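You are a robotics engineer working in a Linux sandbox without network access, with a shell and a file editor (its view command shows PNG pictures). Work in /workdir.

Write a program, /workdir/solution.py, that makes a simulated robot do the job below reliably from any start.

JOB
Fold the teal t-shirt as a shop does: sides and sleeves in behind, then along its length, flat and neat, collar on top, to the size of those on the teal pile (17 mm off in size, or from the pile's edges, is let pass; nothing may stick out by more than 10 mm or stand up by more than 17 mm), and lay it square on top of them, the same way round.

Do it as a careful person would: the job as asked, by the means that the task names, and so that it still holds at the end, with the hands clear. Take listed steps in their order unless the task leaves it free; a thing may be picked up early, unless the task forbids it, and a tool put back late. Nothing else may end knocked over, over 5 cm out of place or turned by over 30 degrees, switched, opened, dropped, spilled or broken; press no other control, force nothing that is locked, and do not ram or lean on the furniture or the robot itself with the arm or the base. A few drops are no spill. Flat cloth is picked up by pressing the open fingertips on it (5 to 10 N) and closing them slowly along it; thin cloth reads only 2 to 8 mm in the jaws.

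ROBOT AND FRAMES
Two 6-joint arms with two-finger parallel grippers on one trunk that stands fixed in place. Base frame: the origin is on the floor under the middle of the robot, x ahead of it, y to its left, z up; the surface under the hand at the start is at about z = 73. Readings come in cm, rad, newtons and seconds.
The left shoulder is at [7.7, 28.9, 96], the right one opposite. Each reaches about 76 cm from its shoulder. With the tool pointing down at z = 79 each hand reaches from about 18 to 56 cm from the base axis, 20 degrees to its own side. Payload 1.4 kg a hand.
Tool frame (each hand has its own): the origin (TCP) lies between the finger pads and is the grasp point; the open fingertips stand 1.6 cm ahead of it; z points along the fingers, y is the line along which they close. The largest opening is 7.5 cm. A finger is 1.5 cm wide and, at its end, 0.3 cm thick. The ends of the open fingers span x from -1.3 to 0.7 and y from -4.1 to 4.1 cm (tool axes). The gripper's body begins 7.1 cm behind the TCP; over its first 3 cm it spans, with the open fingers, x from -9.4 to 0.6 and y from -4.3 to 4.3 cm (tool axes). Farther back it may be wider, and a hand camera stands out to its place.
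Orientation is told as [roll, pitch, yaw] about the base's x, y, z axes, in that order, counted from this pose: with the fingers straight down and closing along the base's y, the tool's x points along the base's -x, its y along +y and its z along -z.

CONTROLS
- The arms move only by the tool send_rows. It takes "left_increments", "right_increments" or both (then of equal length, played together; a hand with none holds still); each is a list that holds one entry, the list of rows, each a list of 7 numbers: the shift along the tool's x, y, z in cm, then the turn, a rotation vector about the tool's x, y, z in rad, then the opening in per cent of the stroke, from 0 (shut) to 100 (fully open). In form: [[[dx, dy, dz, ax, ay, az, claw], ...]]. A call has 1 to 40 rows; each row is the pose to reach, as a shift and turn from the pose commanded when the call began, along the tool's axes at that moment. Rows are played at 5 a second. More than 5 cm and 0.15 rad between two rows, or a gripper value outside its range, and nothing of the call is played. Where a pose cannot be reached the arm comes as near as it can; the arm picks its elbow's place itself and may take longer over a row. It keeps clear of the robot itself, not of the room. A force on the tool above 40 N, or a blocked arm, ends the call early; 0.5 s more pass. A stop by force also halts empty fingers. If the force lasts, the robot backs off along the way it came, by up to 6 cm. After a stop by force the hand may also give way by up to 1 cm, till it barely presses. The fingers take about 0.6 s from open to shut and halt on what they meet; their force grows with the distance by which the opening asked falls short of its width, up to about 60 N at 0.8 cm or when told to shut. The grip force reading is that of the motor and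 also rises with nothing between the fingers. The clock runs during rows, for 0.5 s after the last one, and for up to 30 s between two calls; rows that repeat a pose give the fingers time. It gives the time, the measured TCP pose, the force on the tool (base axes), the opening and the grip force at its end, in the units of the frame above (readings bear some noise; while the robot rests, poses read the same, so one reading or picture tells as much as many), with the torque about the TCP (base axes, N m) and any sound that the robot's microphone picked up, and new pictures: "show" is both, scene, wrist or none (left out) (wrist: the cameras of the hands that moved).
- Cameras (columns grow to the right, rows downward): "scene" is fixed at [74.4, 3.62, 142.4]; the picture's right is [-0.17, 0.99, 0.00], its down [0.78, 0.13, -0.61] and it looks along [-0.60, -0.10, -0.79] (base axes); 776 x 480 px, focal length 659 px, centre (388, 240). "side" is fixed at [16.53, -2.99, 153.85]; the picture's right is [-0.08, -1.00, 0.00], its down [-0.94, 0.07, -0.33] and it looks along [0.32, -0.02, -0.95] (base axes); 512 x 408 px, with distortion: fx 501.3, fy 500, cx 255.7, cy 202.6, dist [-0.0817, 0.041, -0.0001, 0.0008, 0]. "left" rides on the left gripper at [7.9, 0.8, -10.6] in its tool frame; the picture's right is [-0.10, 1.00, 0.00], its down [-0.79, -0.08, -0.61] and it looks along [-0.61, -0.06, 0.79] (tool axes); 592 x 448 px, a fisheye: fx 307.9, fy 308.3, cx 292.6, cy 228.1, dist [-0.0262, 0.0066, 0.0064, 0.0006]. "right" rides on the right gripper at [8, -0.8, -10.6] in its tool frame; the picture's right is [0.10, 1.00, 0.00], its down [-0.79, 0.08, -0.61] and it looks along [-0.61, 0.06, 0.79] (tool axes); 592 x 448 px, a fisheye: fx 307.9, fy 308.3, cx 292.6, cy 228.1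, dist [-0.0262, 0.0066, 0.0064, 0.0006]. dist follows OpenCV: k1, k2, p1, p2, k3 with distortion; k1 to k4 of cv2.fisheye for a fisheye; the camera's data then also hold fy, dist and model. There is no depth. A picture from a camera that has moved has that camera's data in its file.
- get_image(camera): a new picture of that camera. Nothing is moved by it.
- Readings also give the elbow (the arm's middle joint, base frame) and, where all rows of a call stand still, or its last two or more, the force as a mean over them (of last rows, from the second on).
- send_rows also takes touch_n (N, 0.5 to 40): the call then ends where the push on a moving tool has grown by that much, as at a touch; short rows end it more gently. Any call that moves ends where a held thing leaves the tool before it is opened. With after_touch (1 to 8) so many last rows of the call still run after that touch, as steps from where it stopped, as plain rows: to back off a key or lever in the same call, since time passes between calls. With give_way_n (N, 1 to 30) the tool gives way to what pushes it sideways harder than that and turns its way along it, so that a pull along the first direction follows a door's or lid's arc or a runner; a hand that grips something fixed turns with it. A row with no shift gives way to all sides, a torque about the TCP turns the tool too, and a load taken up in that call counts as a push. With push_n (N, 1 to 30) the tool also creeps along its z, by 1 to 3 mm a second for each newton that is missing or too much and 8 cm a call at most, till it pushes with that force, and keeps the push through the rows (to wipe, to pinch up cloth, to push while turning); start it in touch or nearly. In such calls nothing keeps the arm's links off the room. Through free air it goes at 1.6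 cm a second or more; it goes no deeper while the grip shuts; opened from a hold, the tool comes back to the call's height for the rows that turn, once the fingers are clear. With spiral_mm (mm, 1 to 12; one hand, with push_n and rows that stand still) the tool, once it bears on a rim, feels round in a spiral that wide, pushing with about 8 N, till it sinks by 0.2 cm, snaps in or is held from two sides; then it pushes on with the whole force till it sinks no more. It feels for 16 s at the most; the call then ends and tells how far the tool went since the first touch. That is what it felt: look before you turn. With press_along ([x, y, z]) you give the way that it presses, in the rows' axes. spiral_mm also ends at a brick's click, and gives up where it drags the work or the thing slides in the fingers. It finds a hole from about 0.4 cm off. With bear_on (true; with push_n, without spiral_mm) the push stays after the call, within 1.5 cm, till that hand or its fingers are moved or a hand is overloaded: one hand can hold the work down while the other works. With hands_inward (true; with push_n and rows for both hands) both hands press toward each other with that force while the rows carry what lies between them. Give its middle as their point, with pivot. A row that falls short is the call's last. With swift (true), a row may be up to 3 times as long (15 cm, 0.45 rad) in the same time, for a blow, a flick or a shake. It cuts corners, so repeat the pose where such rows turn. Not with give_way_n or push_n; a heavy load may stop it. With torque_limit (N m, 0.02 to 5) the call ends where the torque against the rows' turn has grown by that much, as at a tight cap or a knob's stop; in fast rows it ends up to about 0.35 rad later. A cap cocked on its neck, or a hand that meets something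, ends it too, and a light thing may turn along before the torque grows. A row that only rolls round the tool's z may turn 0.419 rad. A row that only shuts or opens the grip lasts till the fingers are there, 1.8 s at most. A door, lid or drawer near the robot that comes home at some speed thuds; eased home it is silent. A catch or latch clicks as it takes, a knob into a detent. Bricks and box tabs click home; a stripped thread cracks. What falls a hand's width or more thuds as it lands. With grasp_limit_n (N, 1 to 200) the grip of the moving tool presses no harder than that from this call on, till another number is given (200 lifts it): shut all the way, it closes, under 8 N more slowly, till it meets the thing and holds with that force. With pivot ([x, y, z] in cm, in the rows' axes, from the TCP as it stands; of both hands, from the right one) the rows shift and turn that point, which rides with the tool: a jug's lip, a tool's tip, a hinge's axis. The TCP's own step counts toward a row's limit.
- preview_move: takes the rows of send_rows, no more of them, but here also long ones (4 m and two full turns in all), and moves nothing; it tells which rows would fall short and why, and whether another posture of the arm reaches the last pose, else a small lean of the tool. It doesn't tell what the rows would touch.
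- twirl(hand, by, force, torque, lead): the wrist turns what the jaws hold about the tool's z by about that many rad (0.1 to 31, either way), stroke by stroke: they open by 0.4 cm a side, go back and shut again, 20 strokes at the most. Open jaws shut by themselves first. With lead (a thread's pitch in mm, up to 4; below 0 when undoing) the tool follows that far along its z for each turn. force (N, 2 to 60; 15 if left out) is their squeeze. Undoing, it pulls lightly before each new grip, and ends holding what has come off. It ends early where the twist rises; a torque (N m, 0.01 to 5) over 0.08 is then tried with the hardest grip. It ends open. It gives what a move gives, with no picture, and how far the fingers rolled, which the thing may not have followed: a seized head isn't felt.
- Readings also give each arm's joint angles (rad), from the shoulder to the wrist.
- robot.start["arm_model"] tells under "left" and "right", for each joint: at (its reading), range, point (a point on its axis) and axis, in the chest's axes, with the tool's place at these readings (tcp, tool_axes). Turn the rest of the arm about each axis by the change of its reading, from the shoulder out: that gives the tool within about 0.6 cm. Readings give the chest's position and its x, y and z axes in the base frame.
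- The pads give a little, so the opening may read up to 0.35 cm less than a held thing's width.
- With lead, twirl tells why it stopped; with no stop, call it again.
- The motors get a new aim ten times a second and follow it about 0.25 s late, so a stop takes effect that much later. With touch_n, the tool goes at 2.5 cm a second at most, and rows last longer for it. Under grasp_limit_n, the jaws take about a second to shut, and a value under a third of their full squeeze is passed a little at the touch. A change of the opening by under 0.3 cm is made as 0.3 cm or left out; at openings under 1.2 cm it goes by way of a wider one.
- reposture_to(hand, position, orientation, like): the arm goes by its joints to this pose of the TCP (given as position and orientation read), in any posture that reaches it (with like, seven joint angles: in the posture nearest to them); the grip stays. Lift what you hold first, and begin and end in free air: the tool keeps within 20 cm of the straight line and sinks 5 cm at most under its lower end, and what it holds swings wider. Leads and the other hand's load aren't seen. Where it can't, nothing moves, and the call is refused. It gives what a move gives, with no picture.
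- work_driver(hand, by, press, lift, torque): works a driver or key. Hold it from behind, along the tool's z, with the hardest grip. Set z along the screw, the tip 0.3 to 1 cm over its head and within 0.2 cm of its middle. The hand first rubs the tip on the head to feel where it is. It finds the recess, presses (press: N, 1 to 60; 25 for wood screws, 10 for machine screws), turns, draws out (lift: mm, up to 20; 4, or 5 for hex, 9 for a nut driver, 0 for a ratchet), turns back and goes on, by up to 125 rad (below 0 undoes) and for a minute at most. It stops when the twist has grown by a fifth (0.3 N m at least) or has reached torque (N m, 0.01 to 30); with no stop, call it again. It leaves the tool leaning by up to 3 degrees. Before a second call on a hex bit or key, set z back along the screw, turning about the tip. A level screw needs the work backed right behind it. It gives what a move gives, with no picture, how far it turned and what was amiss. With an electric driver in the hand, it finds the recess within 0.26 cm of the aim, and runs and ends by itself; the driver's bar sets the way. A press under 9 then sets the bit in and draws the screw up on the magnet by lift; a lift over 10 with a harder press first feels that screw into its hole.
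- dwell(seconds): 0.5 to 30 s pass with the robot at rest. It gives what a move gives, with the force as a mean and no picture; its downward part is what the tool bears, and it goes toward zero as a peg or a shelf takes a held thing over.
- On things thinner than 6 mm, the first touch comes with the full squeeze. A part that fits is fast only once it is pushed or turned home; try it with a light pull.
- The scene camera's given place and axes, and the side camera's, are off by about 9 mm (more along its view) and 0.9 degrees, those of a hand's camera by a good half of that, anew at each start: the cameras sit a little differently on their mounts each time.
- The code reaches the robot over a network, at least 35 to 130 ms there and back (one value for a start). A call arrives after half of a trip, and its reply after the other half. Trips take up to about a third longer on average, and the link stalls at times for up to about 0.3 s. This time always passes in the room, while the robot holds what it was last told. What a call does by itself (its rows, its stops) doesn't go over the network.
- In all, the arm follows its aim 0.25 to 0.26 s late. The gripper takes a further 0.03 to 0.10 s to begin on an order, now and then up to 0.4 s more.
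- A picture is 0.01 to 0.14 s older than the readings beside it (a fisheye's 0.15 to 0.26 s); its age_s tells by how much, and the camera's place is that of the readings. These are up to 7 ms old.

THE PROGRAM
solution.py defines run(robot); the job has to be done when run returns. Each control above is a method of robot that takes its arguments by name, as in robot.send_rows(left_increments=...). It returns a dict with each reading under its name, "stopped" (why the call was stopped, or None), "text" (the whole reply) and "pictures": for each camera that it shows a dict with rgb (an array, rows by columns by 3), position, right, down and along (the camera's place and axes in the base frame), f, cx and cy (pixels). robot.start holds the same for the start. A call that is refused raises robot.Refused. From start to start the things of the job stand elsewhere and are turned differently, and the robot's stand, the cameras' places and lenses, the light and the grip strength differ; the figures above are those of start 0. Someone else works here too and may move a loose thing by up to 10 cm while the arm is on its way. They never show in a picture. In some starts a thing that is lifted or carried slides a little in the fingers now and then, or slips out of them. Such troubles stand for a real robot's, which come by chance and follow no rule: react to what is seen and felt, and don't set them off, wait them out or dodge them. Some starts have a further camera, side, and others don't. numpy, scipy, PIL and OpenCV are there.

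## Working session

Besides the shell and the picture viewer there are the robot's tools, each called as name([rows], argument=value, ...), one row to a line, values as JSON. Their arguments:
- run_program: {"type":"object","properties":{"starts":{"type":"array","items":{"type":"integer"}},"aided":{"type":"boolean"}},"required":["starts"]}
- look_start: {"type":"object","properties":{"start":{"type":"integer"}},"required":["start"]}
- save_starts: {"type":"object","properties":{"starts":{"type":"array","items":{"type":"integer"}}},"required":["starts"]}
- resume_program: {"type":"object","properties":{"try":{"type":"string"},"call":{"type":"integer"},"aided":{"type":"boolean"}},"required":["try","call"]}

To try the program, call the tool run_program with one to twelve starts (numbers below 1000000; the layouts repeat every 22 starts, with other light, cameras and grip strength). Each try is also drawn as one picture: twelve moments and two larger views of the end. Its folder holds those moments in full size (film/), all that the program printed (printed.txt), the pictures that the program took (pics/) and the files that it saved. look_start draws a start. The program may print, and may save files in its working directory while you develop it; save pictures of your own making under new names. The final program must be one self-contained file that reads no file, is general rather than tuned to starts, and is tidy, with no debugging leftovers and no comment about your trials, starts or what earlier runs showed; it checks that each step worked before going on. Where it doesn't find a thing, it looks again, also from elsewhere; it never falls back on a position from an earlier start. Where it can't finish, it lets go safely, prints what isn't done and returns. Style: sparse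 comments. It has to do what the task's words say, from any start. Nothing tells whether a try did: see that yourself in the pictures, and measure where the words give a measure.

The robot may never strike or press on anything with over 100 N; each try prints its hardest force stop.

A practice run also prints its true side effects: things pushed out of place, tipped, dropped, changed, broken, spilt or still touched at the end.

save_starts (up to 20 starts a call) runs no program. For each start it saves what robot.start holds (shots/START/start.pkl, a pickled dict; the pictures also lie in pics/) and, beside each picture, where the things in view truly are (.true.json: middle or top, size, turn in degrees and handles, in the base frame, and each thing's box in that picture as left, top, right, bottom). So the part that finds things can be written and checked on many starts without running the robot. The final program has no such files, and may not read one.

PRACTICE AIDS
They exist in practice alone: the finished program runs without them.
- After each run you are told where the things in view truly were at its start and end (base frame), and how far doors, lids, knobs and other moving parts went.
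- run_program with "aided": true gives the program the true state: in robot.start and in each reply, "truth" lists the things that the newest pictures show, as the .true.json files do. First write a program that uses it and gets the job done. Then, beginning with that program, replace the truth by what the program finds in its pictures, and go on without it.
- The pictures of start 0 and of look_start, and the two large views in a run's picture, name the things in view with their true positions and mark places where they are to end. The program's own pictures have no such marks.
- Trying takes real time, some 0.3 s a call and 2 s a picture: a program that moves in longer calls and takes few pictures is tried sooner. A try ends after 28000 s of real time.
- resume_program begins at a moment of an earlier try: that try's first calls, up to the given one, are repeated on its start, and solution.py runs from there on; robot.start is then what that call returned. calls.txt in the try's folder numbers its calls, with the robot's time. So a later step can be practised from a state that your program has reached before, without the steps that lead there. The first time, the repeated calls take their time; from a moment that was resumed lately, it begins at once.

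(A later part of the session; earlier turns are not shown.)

```bash
cd /workdir; cat src/x9.py; cat src/dbg.py; cat mk.sh; cat dev/pp.py; cat dev/t24.py
```

```text
def state(J, tag):
    P = J.pile; t, p = _truth(), _truth('folded teal t-shirt'); f = lambda x: ((np.array(x) - P.o) @ np.c_[P.u, P.v, UP]).round(1).tolist()
    log('STATE', tag, 'c', f(t['centre']), 'corners', f(t['corners']), 'neck', f(t['neck']), 'hem', f(t['own_corners'][:2]), 'top', round(t['top_z'] - 77.2, 1), 'pile', f(p['centre'])[:2], round(p['yaw'] + 90 - np.degrees(P.yaw), 1))
def report(J, tag):
    F = J.placed(); log('PLACED', tag, J.pile.local(F.o), np.degrees(F.yaw - J.pile.yaw).round(1)); state(J, tag); rel(); return F
def upright(J, F, tip, turn=0):
    arm = J.hands['left']
    for t in sorted(range(-45, 31, 3), key=abs):
        R = mat(rad(t) * (F.u * 0 + np.cross(UP, F.u))) @ F.tool(0, 0, turn) if turn == 0 else F.tool(0, 0, turn) @ mat([0, rad(t), 0])
        if (tip + R @ arm.lens)[0] > 19 and arm.reaches(tip, R, 1.5): return R
    log('no posture'); return F.tool(0, 0, turn)
def pat(J, F, spots, z0=1.2):
    for u, v in spots:
        R = upright(J, F, F(u, v, 3))
        J.hands.go({'left': [Step(F(u, v, 6), R, 0.)]}, 4)
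        J.hands.go({'left': [Step(F(u, v, z0)), Step(push=2.), Step(push=2.), Step(F(u, v, 6))]}, 1.2)
def tug(J, F, kind, s):
    H = J.hands; arm = H['left']; gap = 4.6
    if kind == 'push':
        a, b = F(-9.3, -s * 12.5, 0.), F(-9.3, -s * 7.5, 0.); R = upright(J, F, a)
        H.go({'left': [Step(a + 9 * UP, R, 0.), Step(a + 4 * UP)]}, 4); H.go({'left': [Step(a), Step(b), Step(b), Step(b - s * 1.5 * F.v), Step(b - s * 2 * F.v + 6 * UP)]}, 1.); return
    if kind == 'crease':
        middle, into, shift = F(-11.45 - 0.8 + gap / 2, -s * 5.5, -0.3), F.u, -2.5 * F.u + 2.5 * s * F.v
        azimuth = np.arctan2(*arm.outward(middle)[1::-1]); R = upright(J, F, middle, 90 if F.yaw < azimuth else -90)
    else:
        middle, into, shift = F(-7., s * (9.2 + 0.8 - gap / 2), -0.3), -s * F.v, 3.2 * s * F.v; R = upright(J, F, middle)
    H.go({'left': [Step(middle + 10 * UP, R, gap), Step(middle + 4.5 * UP)]}, 4, 0.14)
    J.pinch({'left': (middle, into, R)}, gap, 5, 0.2, 1.); tip = arm.goal.tip
    H.go({'left': [Step(tip + 2 * UP), Step(tip + shift + 2 * UP), Step(tip + shift + 0.7 * UP)]}, 0.8, holding=['left'], look=True)
    tip = arm.goal.tip
    H.go({'left': [Step(tip - 1.5 * into, gap=4.), Step(tip - 3.5 * into + 2.5 * UP), Step(tip - 2.5 * into + 7 * UP)]}, 1.2)
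_tow0 = Job.tow
def _tow(self, u, v):
    P = self.pile; log('GRIP', u, v, self.print_offset)
    self.hands.go({'right': [Step(np.array([min(P.o[0], 44), min(P.o[1] - 52, 0), TABLE + 20]), tool(rad(75), (-rad(5), -rad(22))), 7.5)]}, 4.5, 0.14); _tow0(self, u, v)
Job.tow = _tow
_lw0 = lifted_whole
def lifted_whole(*a): r = _lw0(*a); log('WHOLE', r); return r
def experiment(robot):
    k = START // 22
    TUNE.update(rise=[0.35, 0.65][k % 2], gap=[6.3, 7.2][k // 2 % 2], balance=[9.0, 9.8][(k // 4 + k) % 2], chunks=[8, 14, 19, 23, 27]); log(TUNE)
    J = Job(robot); J.do()
    try:
        F = report(J, 'tow')
        for kind in [('crease', 'side', 'push'), ('side', 'push', 'crease'), ('push', 'crease', 'side')][k % 3]:
            s = 1 if F.yaw > J.pile.yaw else -1
            if kind == 'crease' and F(-11.45, -s * 5.5)[0] < 25: continue
            try: tug(J, F, kind, s)
            except Setback: J.recover()
            F = report(J, f'{kind}{s:+d}')
        pat(J, F, [(-8.5, 6.5), (-8.5, -6.5), (-2, 6.5), (-2, -6.5)]); report(J, 'pat')
    except Impasse: state(J, 'wrecked')


# ---- development hooks ----
import os, sys, time, pickle, traceback, copy
np.set_printoptions(precision=2, suppress=True, linewidth=200)
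START = int(os.getcwd().split('start')[-1].split('_')[0]) if 'start' in os.getcwd() else 0
DBG = dict(n=0, t0=time.time(), last=None, job=None, truth={})
def log(*a):
    with open('log.txt', 'a') as f: print(*a, file=f)
def _truth(name='teal t-shirt'): return DBG['truth'].get(name)
def _caller():
    f = sys._getframe(2)
    while f and f.f_code.co_name in ('send', 'play', 'go', '_send', '_fit', '<dictcomp>', '<listcomp>'): f = f.f_back
    return f.f_code.co_name
def _note(r):
    for t in sorted(r.get('truth') or [], key=lambda t: t['centre'][2]):
        if t['name'] == 'teal t-shirt' or t['centre'][2] > 75.5: DBG['truth'][t['name']] = t
_send0 = Hands.send
def _send(self, paths, options):
    if options.get('show') and DBG.get('both'): options = dict(options, show='both')
    r = _send0(self, paths, options); DBG['n'] += 1; DBG['last'] = r; tag = _caller(); _note(r)
    log(f"#{DBG['n']} {tag} t={r['t']:.1f} real={time.time()-DBG['t0']:.0f} {r['stopped'] or ''}", ' '.join(l[:10] + l[55:] for l in r['text'].split('\n') if 'out of reach' in l))
    for h in paths:
        A = self[h]; p, R = A.pose()
        log('   ', h[0], p, 'err', p - A.goal.tip, np.degrees(vec(R @ A.goal.R.T)).round(1), 'F', r[h + '_contact_force'], 'w', r[h + '_width'], 'g', r[h + '_grip_force'])
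    for t in r.get('truth') or []:
        if t['name'] == 'teal t-shirt' and r.get('pictures'): log('    T', t.get('own_corners'), t.get('neck'), 'top', t.get('top_z'))
    J = DBG['job']
    if r.get('pictures') and J:
        pickle.dump(dict(r=dict(r), arms={h: {**A.__dict__, 'goal': tuple(A.goal)} for h, A in self.arms.items()}, tag=tag, hands=list(paths),
                         home=J.home_errors, pile=J.pile and (J.pile.o, J.pile.yaw), pile_errors=getattr(J, 'pile_errors', None), truth=DBG['truth']), open(f"c{DBG['n']:03d}.pkl", 'wb'))
    return r
Hands.send = _send
_fit0 = Shape.fit
def _fit(self, views, *a):
    t0 = time.process_time(); _fit0(self, views, *a); F = self.frame
    log('  FIT', _caller(), getattr(self, 'stage', 'print'), F.o, np.degrees(F.yaw).round(1), f'cpu {time.process_time()-t0:.2f}')
    for v in views: log('      view', v.moved[:3], np.degrees(v.moved[3:]).round(1), 'agree', round(v.agreement, 2))
    if isinstance(self, Outline):
        log('      du', self.offset[:, 0].round(1)); log('      dv', self.offset[:, 1].round(1)); t = _truth()
        if t: log('      neck err', (self.neck() - t['neck'])[:2], 'corners', [F.local(np.array(c)).round(1).tolist() for c in t['own_corners']])
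    else:
        t = _truth('folded teal t-shirt')
        if t: log('      pile true in fit', F.local(np.array(t['centre'])), round((t['yaw'] + 90 - np.degrees(F.yaw) + 180) % 360 - 180, 1))
    return self
Shape.fit = _fit
_misfit0 = misfit
def misfit(*a):
    m = _misfit0(*a); log('      misfit', m); return m
def rel():
    t, p = _truth(), _truth('folded teal t-shirt')
    if not (t and p): return
    Q = Frame((*p['centre'][:2], 77.2), rad(p['yaw'] + 90)); f = lambda x: ((np.array(x) - Q.o) @ np.c_[Q.u, Q.v, UP]).round(1).tolist()
    log('REL centre', f(t['centre']), 'corners', f(t['corners']), 'neck', f(t['neck']), 'hem', f(t['own_corners'][:2]), 'top', round(t['top_z'] - 77.2, 1))
_rec0 = Job.recover
def _rec(self): log('SETBACK', repr(sys.exc_info()[1])); _rec0(self)
Job.recover = _rec
_init0 = Job.__init__
def _init(self, robot): _init0(self, robot); DBG['job'] = self; _note(robot.start)
Job.__init__ = _init
def restore(robot, run, n):
    d = pickle.load(open(f'/workdir/runs/{run[:3]}_start{run[4:]}/c{int(n):03d}.pkl', 'rb')); J = Job.__new__(Job); H = J.hands = Hands.__new__(Hands); H.robot = robot; H.arms = {}
    for h in HANDS:
        A = H.arms[h] = Arm.__new__(Arm); A.__dict__.update(d['arms'][h]); A.goal = Step(*A.goal)
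    J.home_errors, J.pile, J.pile_errors = d['home'], d['pile'] and Frame(*d['pile']), d['pile_errors']
    J.views = [View(d['r']['pictures'][h], H[h]) for h in d['hands']]; DBG.update(n=int(n), job=J, last=d['r'], truth=d['truth']); return J
_run0 = run
def run(robot):
    try: globals().get('experiment', _run0)(robot)
    except Exception: log(traceback.format_exc()); print('error')
#!/bin/bash
cd /workdir/src; cat a_head.py b_vision.py c_job.py dbg.py "$@" > ../solution.py
import sys,pickle,cv2,numpy as np,glob,re
# pp.py cols width runs(013_43,...) tag[:nth]/cam,... [crop]
cols,w=int(sys.argv[1]),int(sys.argv[2]); ims=[]
for run in sys.argv[3].split(','):
  for d in sorted(glob.glob(f'/workdir/runs/{run[:3]}_start{run[4:] or "*"}'),key=lambda d:int(d.split('start')[1])):
    calls=re.findall(r'^#(\d+) (\S+)',open(d+'/log.txt').read(),re.M)
    for spec in sys.argv[4].split(','):
        spec,cams=spec.split('/'); tag,_,nth=spec.partition(':'); ns=[int(tag)] if tag.isdigit() else [int(n) for n,t in calls if t==tag and glob.glob(d+f'/c{int(n):03d}.pkl')]
        for c in cams:
            c={'l':'left','r':'right','s':'scene','d':'side'}[c]
            try: n=ns[int(nth or -1)]; r=pickle.load(open(d+f'/c{n:03d}.pkl','rb')); i=r['r']['pictures'][c]['rgb'][...,::-1].copy()
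            except Exception: ims.append(np.zeros((10,w,3),np.uint8)); continue
            i=np.clip(i*(160/np.percentile(i,90)),0,255).astype(np.uint8)
            if len(sys.argv)>5 and c in('left','right'): x0,y0,x1,y1=map(int,sys.argv[5].split(',')); i=i[y0:y1,x0:x1]
            i=cv2.resize(i,(w,int(w*i.shape[0]/i.shape[1])),interpolation=cv2.INTER_AREA if w<i.shape[1] else cv2.INTER_CUBIC)
            cv2.putText(i,f"{d.split('/')[-1].replace('start','')} #{n} {r['tag']} {c}",(4,14),0,0.45,(0,255,255),1); ims.append(i)
h=max(i.shape[0] for i in ims); out=np.zeros((h*((len(ims)+cols-1)//cols),w*cols,3),np.uint8)
for k,i in enumerate(ims): out[k//cols*h:k//cols*h+i.shape[0],k%cols*w:k%cols*w+w]=i
cv2.imwrite('/workdir/dev/m.png',out)
exec(open('/workdir/dev/off.py').read())
ims=[]; idx=[int(x) for x in sys.argv[2].split(',')]
for run in sum((runs(r) for r in sys.argv[1].split(',')),[]):
    T=open(path(run)+'/log.txt').read(); tw=[int(n) for n in re.findall(r'^#(\d+) tow',T,re.M)]
    if not tw: continue
    hs=[n for n in calls(run,'hover') if n>tw[-1]]
    for i in idx:
        try: n=hs[i]
        except IndexError: n=hs[-1] if hs else None
        if n is None: continue
        J=at(run,n); t=DBG['truth']['teal t-shirt']; P=true_pile()
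        im,f=ortho(J.views[0],P,(-16,16),(-14,14),1.5,int(sys.argv[4]) if len(sys.argv)>4 else 10.7); cv2.putText(im,run+f" #{n} {t['top_z']-77.2:.1f}",(4,14),0,0.5,(0,255,255),1)
        cv2.rectangle(im,f(11.45,9.45),f(-11.45,-9.45),(0,255,255),1)
        for c in P.local(np.array(t['corners'])): cv2.circle(im,f(*c),3,(0,0,255),-1)
        ims.append(im)
sheet(ims,int(sys.argv[3]))
```

```bash
cd /workdir; for s in 0 25 48 77 100 129 149 175 184 207 235 247; do echo "== $s"; grep -e '^{' -e WHOLE -e '^GRIP' -e '^PLACED' -e '^STATE' -e SETBACK runs/031_start$s/log.txt | sed -e 's/np.float64//g' | cut -c1-215 | sed -e 's/corners.*neck/neck/'; done; python3 dev/t24.py 031 0 5 10
```

```text
== 0
{'balance': 9.0, 'high': 7.0, 'gap': 6.3, 'rise': 0.35, 'pin': 6, 'lead': 2.2, 'chunks': [8, 14, 19, 23, 27]}
WHOLE True
GRIP -2.62879000088153 4.9751673122902025 ((-0.28080555958828335), (0.20486028797846967), 0.0, (-0.026538265794619154))
PLACED tow [ 0.54 -0.11] 9.7
STATE tow c [-1.6, -2.0, 1.4] neck [8.9, 0.3, 0.1] hem [[5.9, 1.2, 0.1], [6.9, -6.0, 1.4]] top 4.1 pile [0.1, 0.2] -2.4
PLACED crease+1 [-0.84 -0.53] -2.0
STATE crease+1 c [-2.7, -1.8, 1.3] neck [8.5, -0.7, 0.1] hem [[5.7, 0.7, 0.4], [5.4, -6.6, 1.2]] top 4.6 pile [0.1, 0.2] -2.4
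PLACED side-1 [-1.81 -2.06] 1.7
STATE side-1 c [-3.4, -2.9, 1.1] neck [7.8, -2.1, 0.1] hem [[5.1, -0.1, 0.5], [4.6, -7.7, 1.0]] top 3.7 pile [0.1, 0.2] -2.4
PLACED push+1 [-1.87 -1.86] 1.0
STATE push+1 c [-3.4, -2.8, 1.0] neck [7.8, -2.1, 0.1] hem [[5.1, -0.1, 0.4], [4.6, -7.7, 1.0]] top 3.6 pile [0.1, 0.2] -2.4
PLACED pat [-1.99 -1.82] 0.7
STATE pat c [-3.4, -2.8, 0.9] neck [7.8, -2.1, 0.1] hem [[5.1, -0.1, 0.5], [4.6, -7.8, 1.0]] top 3.4 pile [0.1, 0.2] -2.4
== 25
{'balance': 9.8, 'high': 7.0, 'gap': 6.3, 'rise': 0.65, 'pin': 6, 'lead': 2.2, 'chunks': [8, 14, 19, 23, 27]}
WHOLE True
GRIP -1.5516972714625723 4.761057523102775 ((-0.2744753803836767), (-1.0485801191828876), 0.0, (-0.13257412629193338))
PLACED tow [ 0.22 -0.53] -9.4
STATE tow c [-1.5, -0.2, 1.4] neck [9.8, -0.3, 0.1] hem [[7.5, 1.7, 1.2], [5.5, -2.9, 0.9]] top 4.3 pile [0.4, 0.1] -0.8
PLACED side-1 [-1.01 -2.28] -5.8
STATE side-1 c [-2.4, -1.5, 1.4] neck [9.1, -1.1, 0.1] hem [[6.9, 1.1, 1.0], [4.9, -3.7, 0.9]] top 3.9 pile [0.4, 0.1] -0.8
PLACED push-1 [-0.93 -2.97] -2.3
STATE push-1 c [-2.4, -2.6, 1.3] neck [9.1, -1.4, 0.1] hem [[6.9, 0.6, 1.0], [5.1, -4.1, 0.9]] top 3.9 pile [0.3, -0.3] 2.2
PLACED pat [-0.95 -3.03] -4.0
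STATE pat c [-2.4, -2.5, 1.1] neck [9.1, -1.5, 0.1] hem [[6.9, 0.6, 1.1], [5.1, -4.1, 0.8]] top 3.4 pile [0.3, -0.3] 2.2
== 48
{'balance': 9.0, 'high': 7.0, 'gap': 7.2, 'rise': 0.35, 'pin': 6, 'lead': 2.2, 'chunks': [8, 14, 19, 23, 27]}
WHOLE False
WHOLE False
WHOLE False
== 77
{'balance': 9.8, 'high': 7.0, 'gap': 7.2, 'rise': 0.65, 'pin': 6, 'lead': 2.2, 'chunks': [8, 14, 19, 23, 27]}
WHOLE True
GRIP -2.0886147120753034 4.047614181940813 ((-1.1537408299674756), (-0.02676917792069624), 0.0, (-0.048037803618754926))
STATE wrecked c [-1.2, 0.9, 1.3] neck [9.1, 5.5, 0.1] hem [[7.9, 3.5, 0.7], [6.1, -4.1, 1.5]] top 6.6 pile [-0.6, -0.6] -0.8
== 100
{'balance': 9.8, 'high': 7.0, 'gap': 6.3, 'rise': 0.35, 'pin': 6, 'lead': 2.2, 'chunks': [8, 14, 19, 23, 27]}
WHOLE True
GRIP -2.1599288844622695 4.457206974249488 ((-1.2407669291369174), (-0.09031295876972459), 0.0, (-0.03644124529950998))
STATE wrecked c [-0.4, -1.3, 1.7] neck [9.5, 3.3, 0.1] hem [[6.1, 4.8, 0.1], [7.2, -4.2, 1.5]] top 4.9 pile [-0.2, -0.4] -0.6
== 129
{'balance': 9.0, 'high': 7.0, 'gap': 6.3, 'rise': 0.65, 'pin': 6, 'lead': 2.2, 'chunks': [8, 14, 19, 23, 27]}
WHOLE True
GRIP -2.6396108426957365 5.149239487902364 ((-0.6422704216340929), (0.05383391877961413), 0.0, (-0.08844644281110803))
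PLACED tow [-2.01  4.35] -7.8
STATE tow c [-3.4, 3.1, 0.4] neck [7.6, 4.0, 1.3] hem [[5.9, 0.4, 1.0], [3.9, -3.6, 1.5]] top 4.0 pile [0.3, 0.6] -0.8
PLACED push-1 [-2.29  4.45] -7.0
STATE push-1 c [-3.4, 3.1, 0.4] neck [7.6, 4.0, 1.3] hem [[5.9, 0.4, 1.0], [3.9, -3.6, 1.5]] top 4.0 pile [0.3, 0.6] -0.8
PLACED side-1 [-3.58  3.35] -4.0
STATE side-1 c [-3.8, 2.7, 0.4] neck [7.0, 3.3, 1.3] hem [[5.9, 0.4, 0.9], [3.9, -3.5, 1.3]] top 4.1 pile [0.3, 0.6] -0.8
PLACED pat [-3.67  3.37] -5.3
STATE pat c [-3.9, 2.7, 0.3] neck [7.0, 3.3, 1.3] hem [[5.9, 0.4, 0.9], [3.8, -3.4, 1.3]] top 3.2 pile [0.3, 0.6] -0.8
== 149
{'balance': 9.8, 'high': 7.0, 'gap': 7.2, 'rise': 0.35, 'pin': 6, 'lead': 2.2, 'chunks': [8, 14, 19, 23, 27]}
WHOLE True
GRIP -1.9582065885924038 3.777410297222633 ((-0.6864159697874362), (-0.39833010560212495), 0.0, (-0.01804019704651927))
STATE wrecked c [-0.7, -0.3, 1.4] neck [10.2, 3.0, 0.5] hem [[7.5, 2.2, 1.4], [7.1, -3.7, 0.8]] top 6.0 pile [0.5, -0.0] -0.2
== 175
{'balance': 9.0, 'high': 7.0, 'gap': 7.2, 'rise': 0.65, 'pin': 6, 'lead': 2.2, 'chunks': [8, 14, 19, 23, 27]}
WHOLE False
WHOLE True
GRIP -2.1702967924455603 4.351663511614624 (0.0, 0.0, 0.0, 0.0)
STATE wrecked c [-6.7, -1.8, 12.0] neck [-1.5, 2.3, 10.3] hem [[-2.6, 1.8, 15.3], [0.7, -1.7, 0.4]] top 25.1 pile [-0.1, -0.2] -0.
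== 184
{'balance': 9.0, 'high': 7.0, 'gap': 6.3, 'rise': 0.35, 'pin': 6, 'lead': 2.2, 'chunks': [8, 14, 19, 23, 27]}
WHOLE True
GRIP -2.909819204002435 5.232831825751828 ((-1.059646998386027), (0.9607213181357411), 0.0, (-0.06716669156066471))
PLACED tow [0.83 1.39] 5.0
STATE tow c [-1.4, -0.1, 1.4] neck [10.4, 1.7, 0.1] hem [[5.5, 3.8, 0.9], [5.6, -3.2, 0.9]] top 4.6 pile [0.1, 0.3] -0.7
PLACED push+1 [1.41 2.79] -5.8
STATE push+1 c [-0.7, 1.5, 1.4] neck [11.3, 1.7, 0.2] hem [[6.6, 4.4, 1.0], [5.8, -2.5, 0.9]] top 4.8 pile [0.8, 1.4] -7.7
PLACED crease-1 [-0.33  2.5 ] 2.4
STATE crease-1 c [-1.7, 1.0, 1.3] neck [10.5, 2.3, 0.2] hem [[6.1, 4.7, 1.0], [5.8, -2.5, 0.9]] top 4.0 pile [0.8, 1.4] -7.7
PLACED side+1 [-0.72  3.25] 2.1
STATE side+1 c [-1.8, 1.7, 1.1] neck [10.3, 2.7, 0.1] hem [[6.1, 5.1, 1.0], [5.8, -2.5, 0.9]] top 4.0 pile [0.8, 1.4] -7.7
PLACED pat [-0.68  3.39] 2.5
STATE pat c [-1.8, 1.7, 1.0] neck [10.3, 2.8, 0.1] hem [[6.1, 5.1, 0.9], [5.8, -2.5, 0.9]] top 3.7 pile [0.8, 1.4] -7.7
== 207
{'balance': 9.8, 'high': 7.0, 'gap': 6.3, 'rise': 0.65, 'pin': 6, 'lead': 2.2, 'chunks': [8, 14, 19, 23, 27]}
WHOLE True
GRIP -2.062422857294292 5.169817767504813 ((-0.459335832080797), (0.1727651880336232), 0.0, (-0.01895859255716309))
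STATE wrecked c [-1.9, 1.5, 1.4] neck [9.8, 2.5, 0.2] hem [[5.4, 2.1, 0.8], [5.4, -4.0, 1.0]] top 6.4 pile [0.1, 0.9] -0.1
== 235
{'balance': 9.0, 'high': 7.0, 'gap': 7.2, 'rise': 0.35, 'pin': 6, 'lead': 2.2, 'chunks': [8, 14, 19, 23, 27]}
WHOLE False
WHOLE False
WHOLE False
== 247
{'balance': 9.8, 'high': 7.0, 'gap': 7.2, 'rise': 0.65, 'pin': 6, 'lead': 2.2, 'chunks': [8, 14, 19, 23, 27]}
```

View /workdir/dev/m.png

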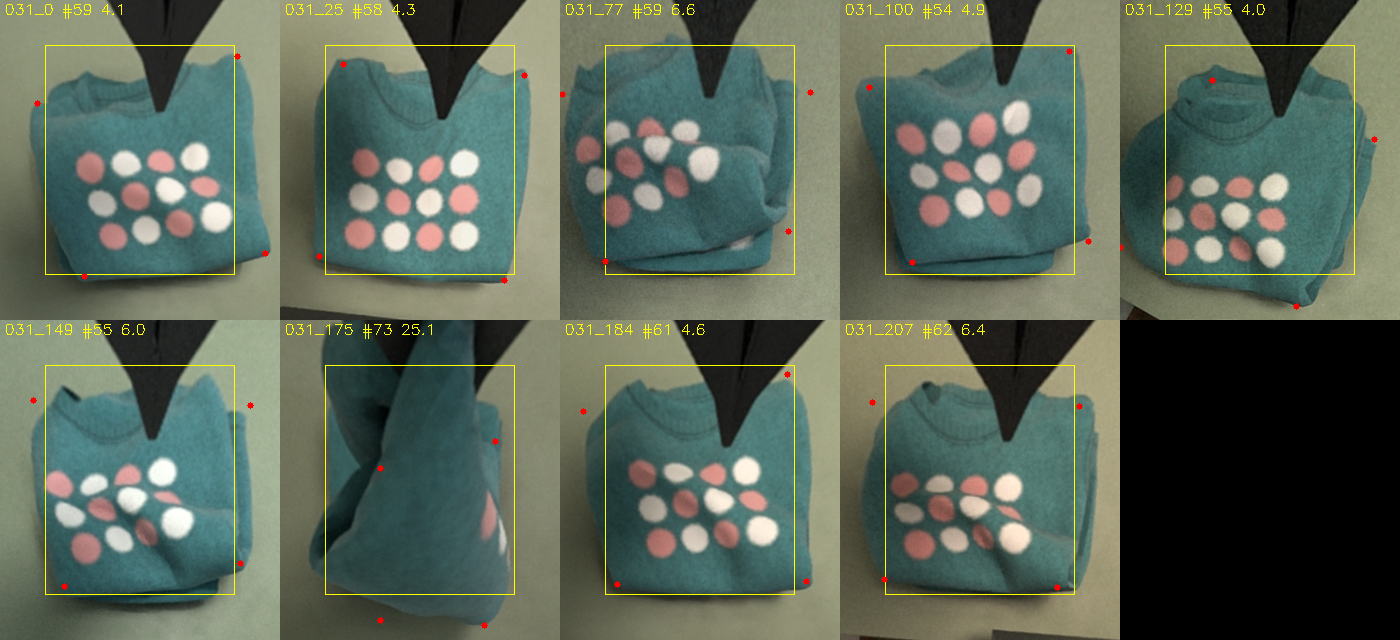

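```bash
cd /workdir; python3 dev/pp.py 5 380 031_25,031_77,031_149,031_207 tow:0/r,tow:1/r,tow:2/r,tow:3/r,tow:4/r 130,30,470,290
```

```text
(no output)
```

View /workdir/dev/m.png

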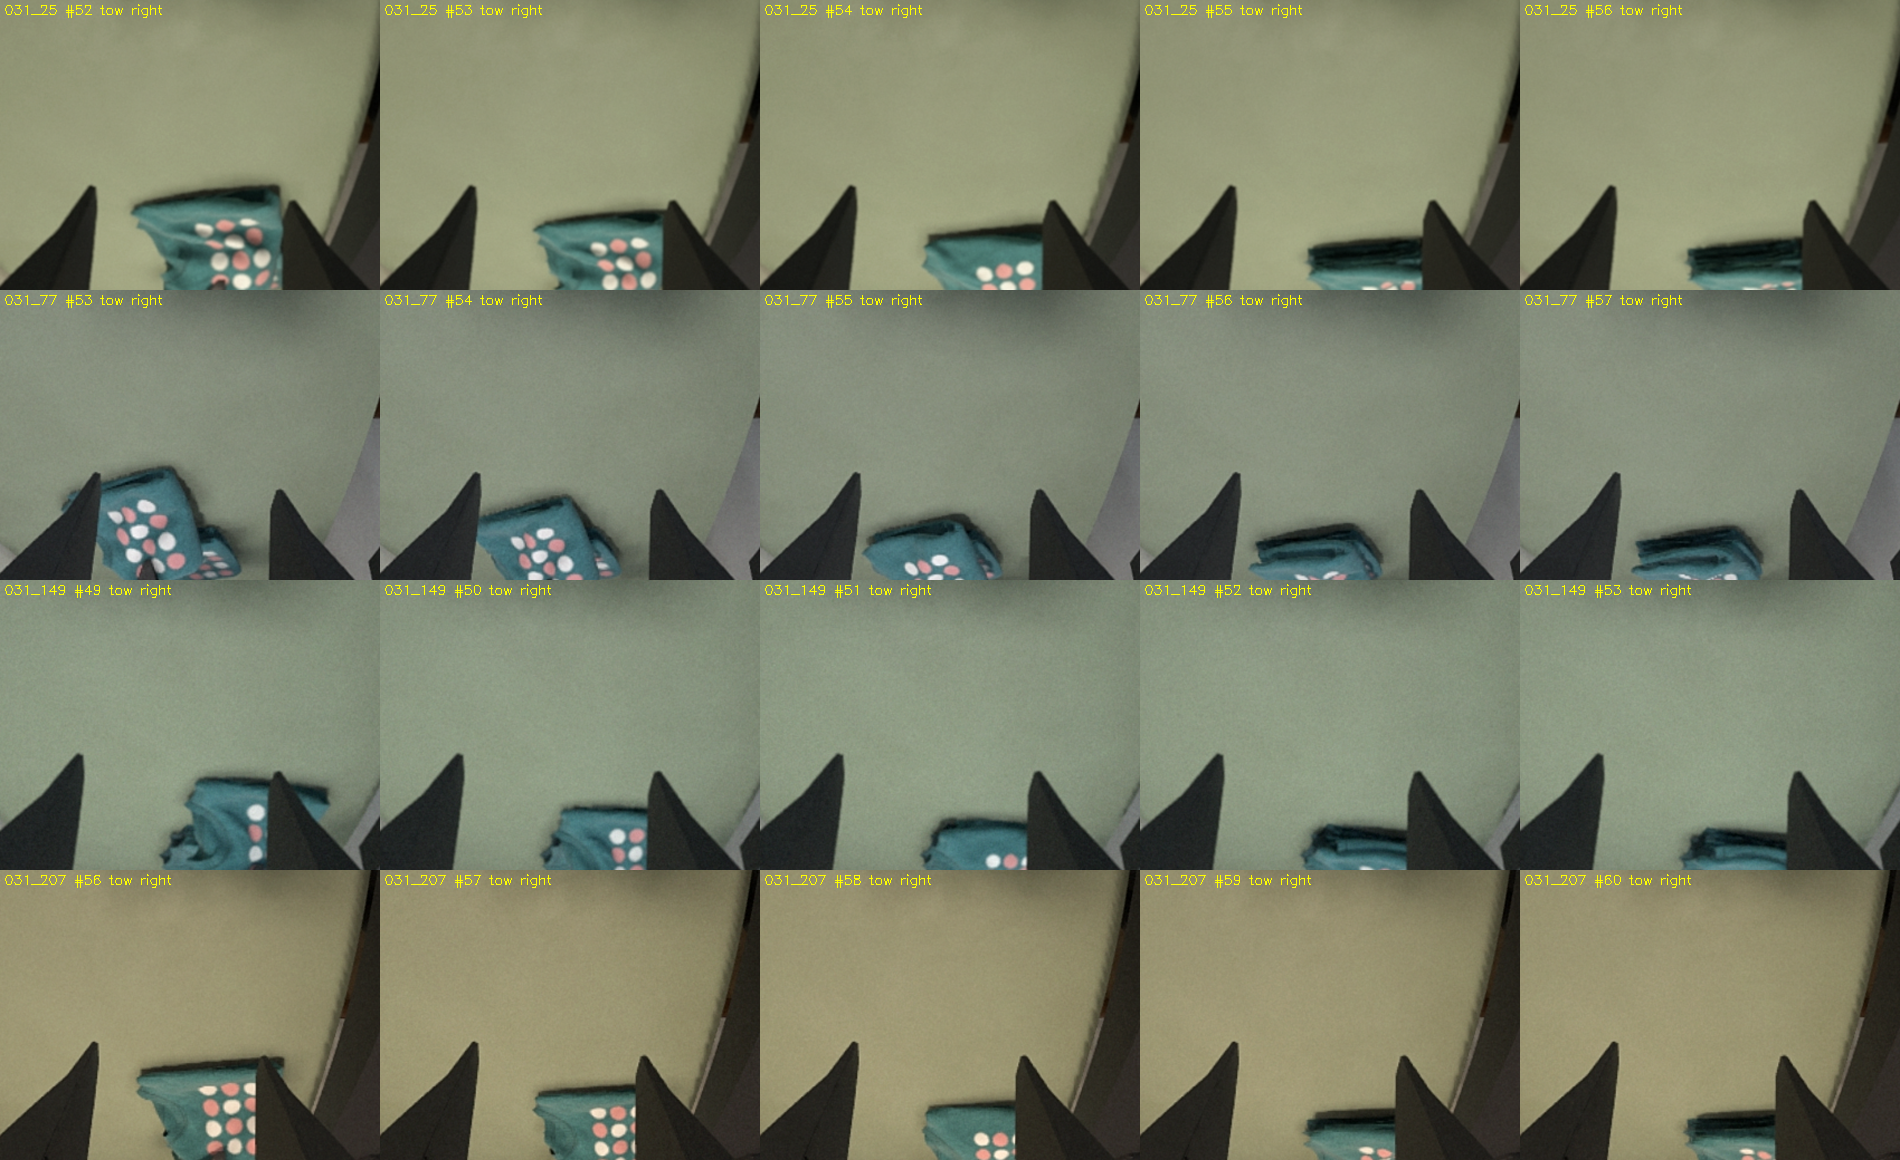

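```bash
cd /workdir; python3 dev/pp.py 6 300 031_25,031_77,031_149,031_207,031_184 tow:0/r,tow:1/r,tow:2/r,tow:3/r,tow:4/r,hover/l 190,180,450,440
```

```text
(no output)
```

View /workdir/dev/m.png

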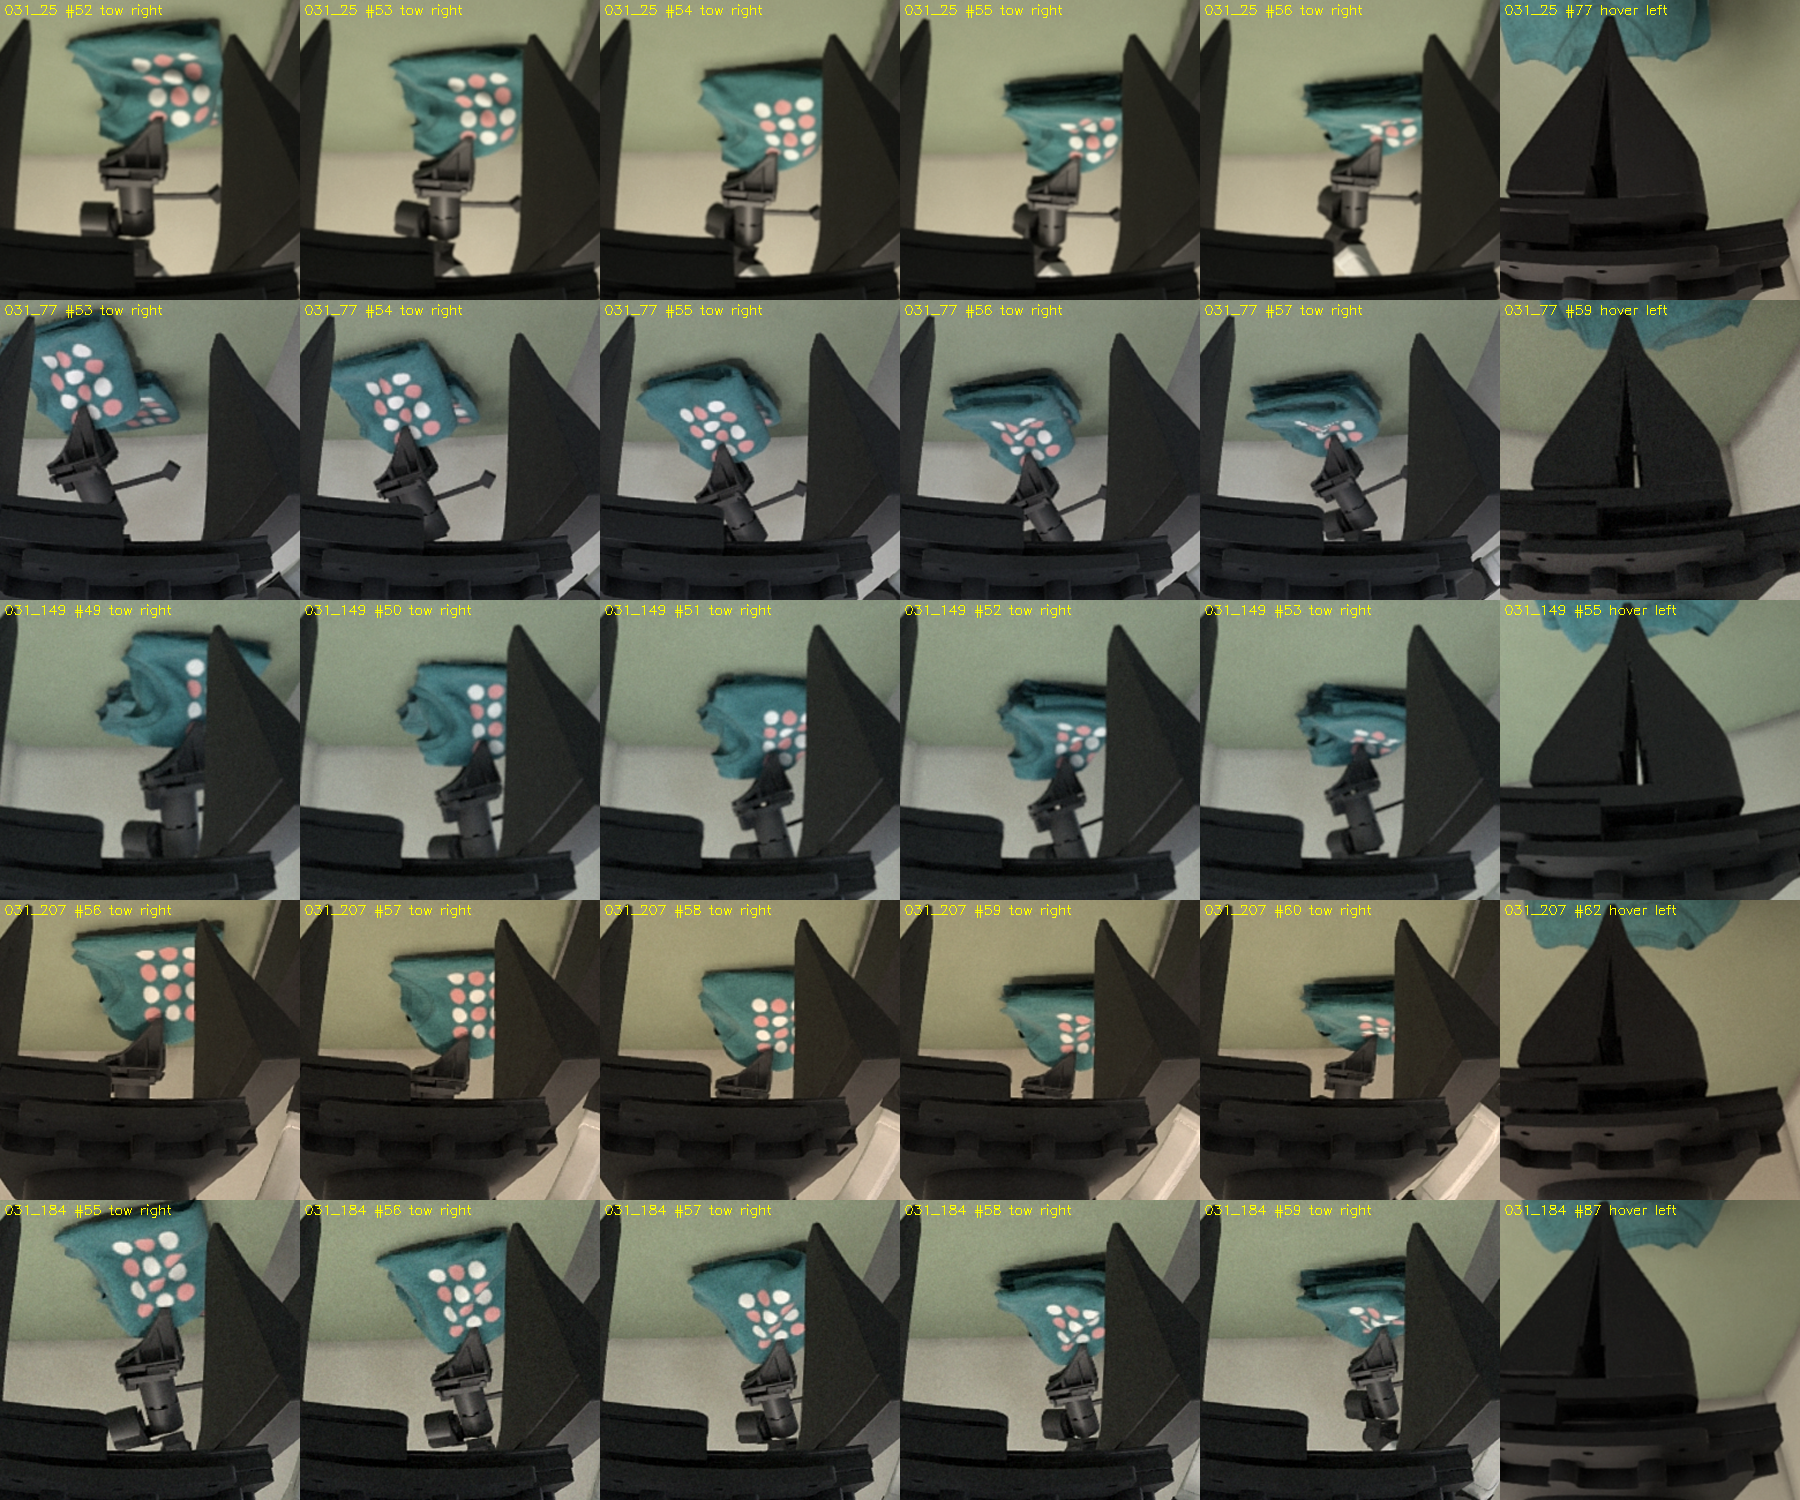

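```bash
cd /workdir; cat dev/off.py; cat dev/t29.py; cat dev/t25.py; python3 dev/pp.py 6 320 031 scoop:0/l,tow:4/l 60,60,530,448
```

```text
import sys,os,pickle,re,glob; sys.path[:0]=['/workdir','/workdir/dev']
os.makedirs('/tmp/t10',exist_ok=True); os.chdir('/tmp/t10')
from solution import *
import solution as SOL
SOL.log=lambda *a: None
def runs(prefix):
    return [prefix[:3]+'_'+d.split('start')[1] for d in sorted(glob.glob(f'/workdir/runs/{prefix[:3]}_start{prefix[4:] or "*"}'),key=lambda d:int(d.split('start')[1]))]
def path(run): return f'/workdir/runs/{run[:3]}_start{run[4:]}'
def calls(run,tag=None):
    return [int(n) for n,t in re.findall(r'^#(\d+) (\S+)',open(path(run)+'/log.txt').read(),re.M) if tag in(None,t) and os.path.exists(path(run)+f'/c{int(n):03d}.pkl')]
def at(run,n): return restore(None,run,n)
def true_pile():
    p=DBG['truth']['folded teal t-shirt']; return Frame((*p['centre'][:2],77.2),rad(p['yaw']+90))
def ortho(view,F,ur,vr,z=0,k=12):
    U,V=np.meshgrid(np.arange(ur[1],ur[0],-1/k),np.arange(vr[1],vr[0],-1/k),indexing='ij'); q=view.project(F(U,V,z)).astype(np.float32)
    im=cv2.remap(view.picture['rgb'],q[...,0],q[...,1],cv2.INTER_CUBIC)[...,::-1]
    return np.clip(im*(170/np.percentile(view.picture['rgb'],90)),0,255).astype(np.uint8).copy(), (lambda u,v:(int((vr[1]-v)*k),int((ur[1]-u)*k)))
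def sheet(ims,cols,name='m.png'):
    ims=list(ims)+[ims[0]*0]*(-len(ims)%cols); cv2.imwrite('/workdir/dev/'+name,np.vstack([np.hstack(ims[i:i+cols]) for i in range(0,len(ims),cols)]))
def heights(views,F,ur,vr,zs,k=6,win=4.):
    U,V=np.meshgrid(np.arange(ur[1],ur[0],-1/k),np.arange(vr[1],vr[0],-1/k),indexing='ij'); G=lambda a,s:cv2.GaussianBlur(a,(0,0),s)
    gs=[np.log(v.picture['rgb'].astype(np.float32).sum(2)+10) for v in views]; sc=[]
    for z in zs:
        o=[]
        for v,g in zip(views,gs):
            q=v.project(F(U,V,z)).astype(np.float32); a=cv2.remap(G(g,0.7),q[...,0],q[...,1],cv2.INTER_LINEAR); a=a-G(a,2.5); o.append(a/np.sqrt(G(a*a,2.5)+2e-5))
        sc.append(sum(G(o[i]*o[j],win) for i in range(len(o)) for j in range(i))/(len(o)*(len(o)-1)/2))
    sc=np.array(sc); from scipy.ndimage import gaussian_filter1d,median_filter
    sc=gaussian_filter1d(sc,1,axis=0); return median_filter(np.array(zs)[sc.argmax(0)],5),sc.max(0)
def colour(Z,C,lo=0,hi=6):
    im=cv2.applyColorMap(np.clip((Z-lo)/(hi-lo)*255,0,255).astype(np.uint8),cv2.COLORMAP_TURBO); im[C<0.2]//=4; return im
exec(open('/workdir/dev/off.py').read())
def nums(s): return np.array([float(x) for x in re.findall(r'-?\d+\.?\d*(?:e-?\d+)?',s)])
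ims=[]
for run in sum((runs(r) for r in sys.argv[1].split(',')),[]):
  T=open(path(run)+'/log.txt').read()
  for n in calls(run,'scoop'):
    f=re.findall(r'FIT (\w+) (packet) (\[.*?\]) (\S+) cpu.*?du (\[.*?\]).*?dv (\[.*?\])',T[:T.index(f'#{n} scoop')],re.S)[-1]
    p=Outline(f[1],Frame(nums(f[2]),rad(float(f[3])))); p.offset=np.c_[nums(f[4]),nums(f[5])]
    S=p.middle(); u=p.end(S,0)+9.8; E=S.at(u,(p.edge(CENTRE+u,1)+p.edge(CENTRE+u,-1))/2)
    J=at(run,n); v=J.views[0]; im,g=ortho(v,E,(-13,10),(-12,5),0.3,12); cv2.putText(im,run+f' #{n}',(4,14),0,0.5,(0,255,255),1)
    cv2.line(im,g(-13,0),g(10,0),(0,255,255),1); cv2.rectangle(im,g(-4,-3),g(0,-1.5),(0,0,255),1); ims.append(im)
    L=ground((-4,0),(-3,-1.5),0.,0.25); print(run,n,v.on(v.teal,E(L[...,0],L[...,1],0.3)).mean().round(2),v.on(v.table,E(L[...,0],L[...,1],0.3)).mean().round(2))
sheet(ims,8)
exec(open('/workdir/dev/off.py').read())
for run in sum((runs(r) for r in sys.argv[1].split(',')),[]):
    T=open(path(run)+'/log.txt').read(); sc=calls(run,'scoop')
    if not sc: continue
    hs=[n for n in calls(run,'hover') if n<sc[-1]]
    J=at(run,hs[-1]); P=true_pile(); t=DBG['truth']['teal t-shirt']; c0=P.local(np.array(t['centre'])); n0=P.local(np.array(t['neck'])); k0=P.local(np.array(t['corners'])); hem0=P.local(np.array(t['own_corners'][:2]))
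    J=at(run,sc[-1]); t=DBG['truth']['teal t-shirt']; tip=P.local(J.hands['left'].pose()[0]); c1=P.local(np.array(t['centre']))
    after=[n for n in calls(run,'hover') if n>sc[-1]]
    if not after: continue
    J=at(run,after[0]); t=DBG['truth']['teal t-shirt']; P=true_pile(); c2=P.local(np.array(t['centre'])); n2=P.local(np.array(t['neck']))
    y=lambda c,n: np.degrees(np.arctan2(*(n-c)[::-1]))
    print(run,'c0',c0.round(1),'yaw0 %.1f'%y(c0,n0),'hem',hem0.mean(0).round(1),'neck',n0.round(1),'tip',tip.round(1),'c1',c1.round(1),'| c2',c2.round(1),'yaw2 %.1f'%y(c2,n2),re.findall(r'PLACED tow (.*)',T))
```

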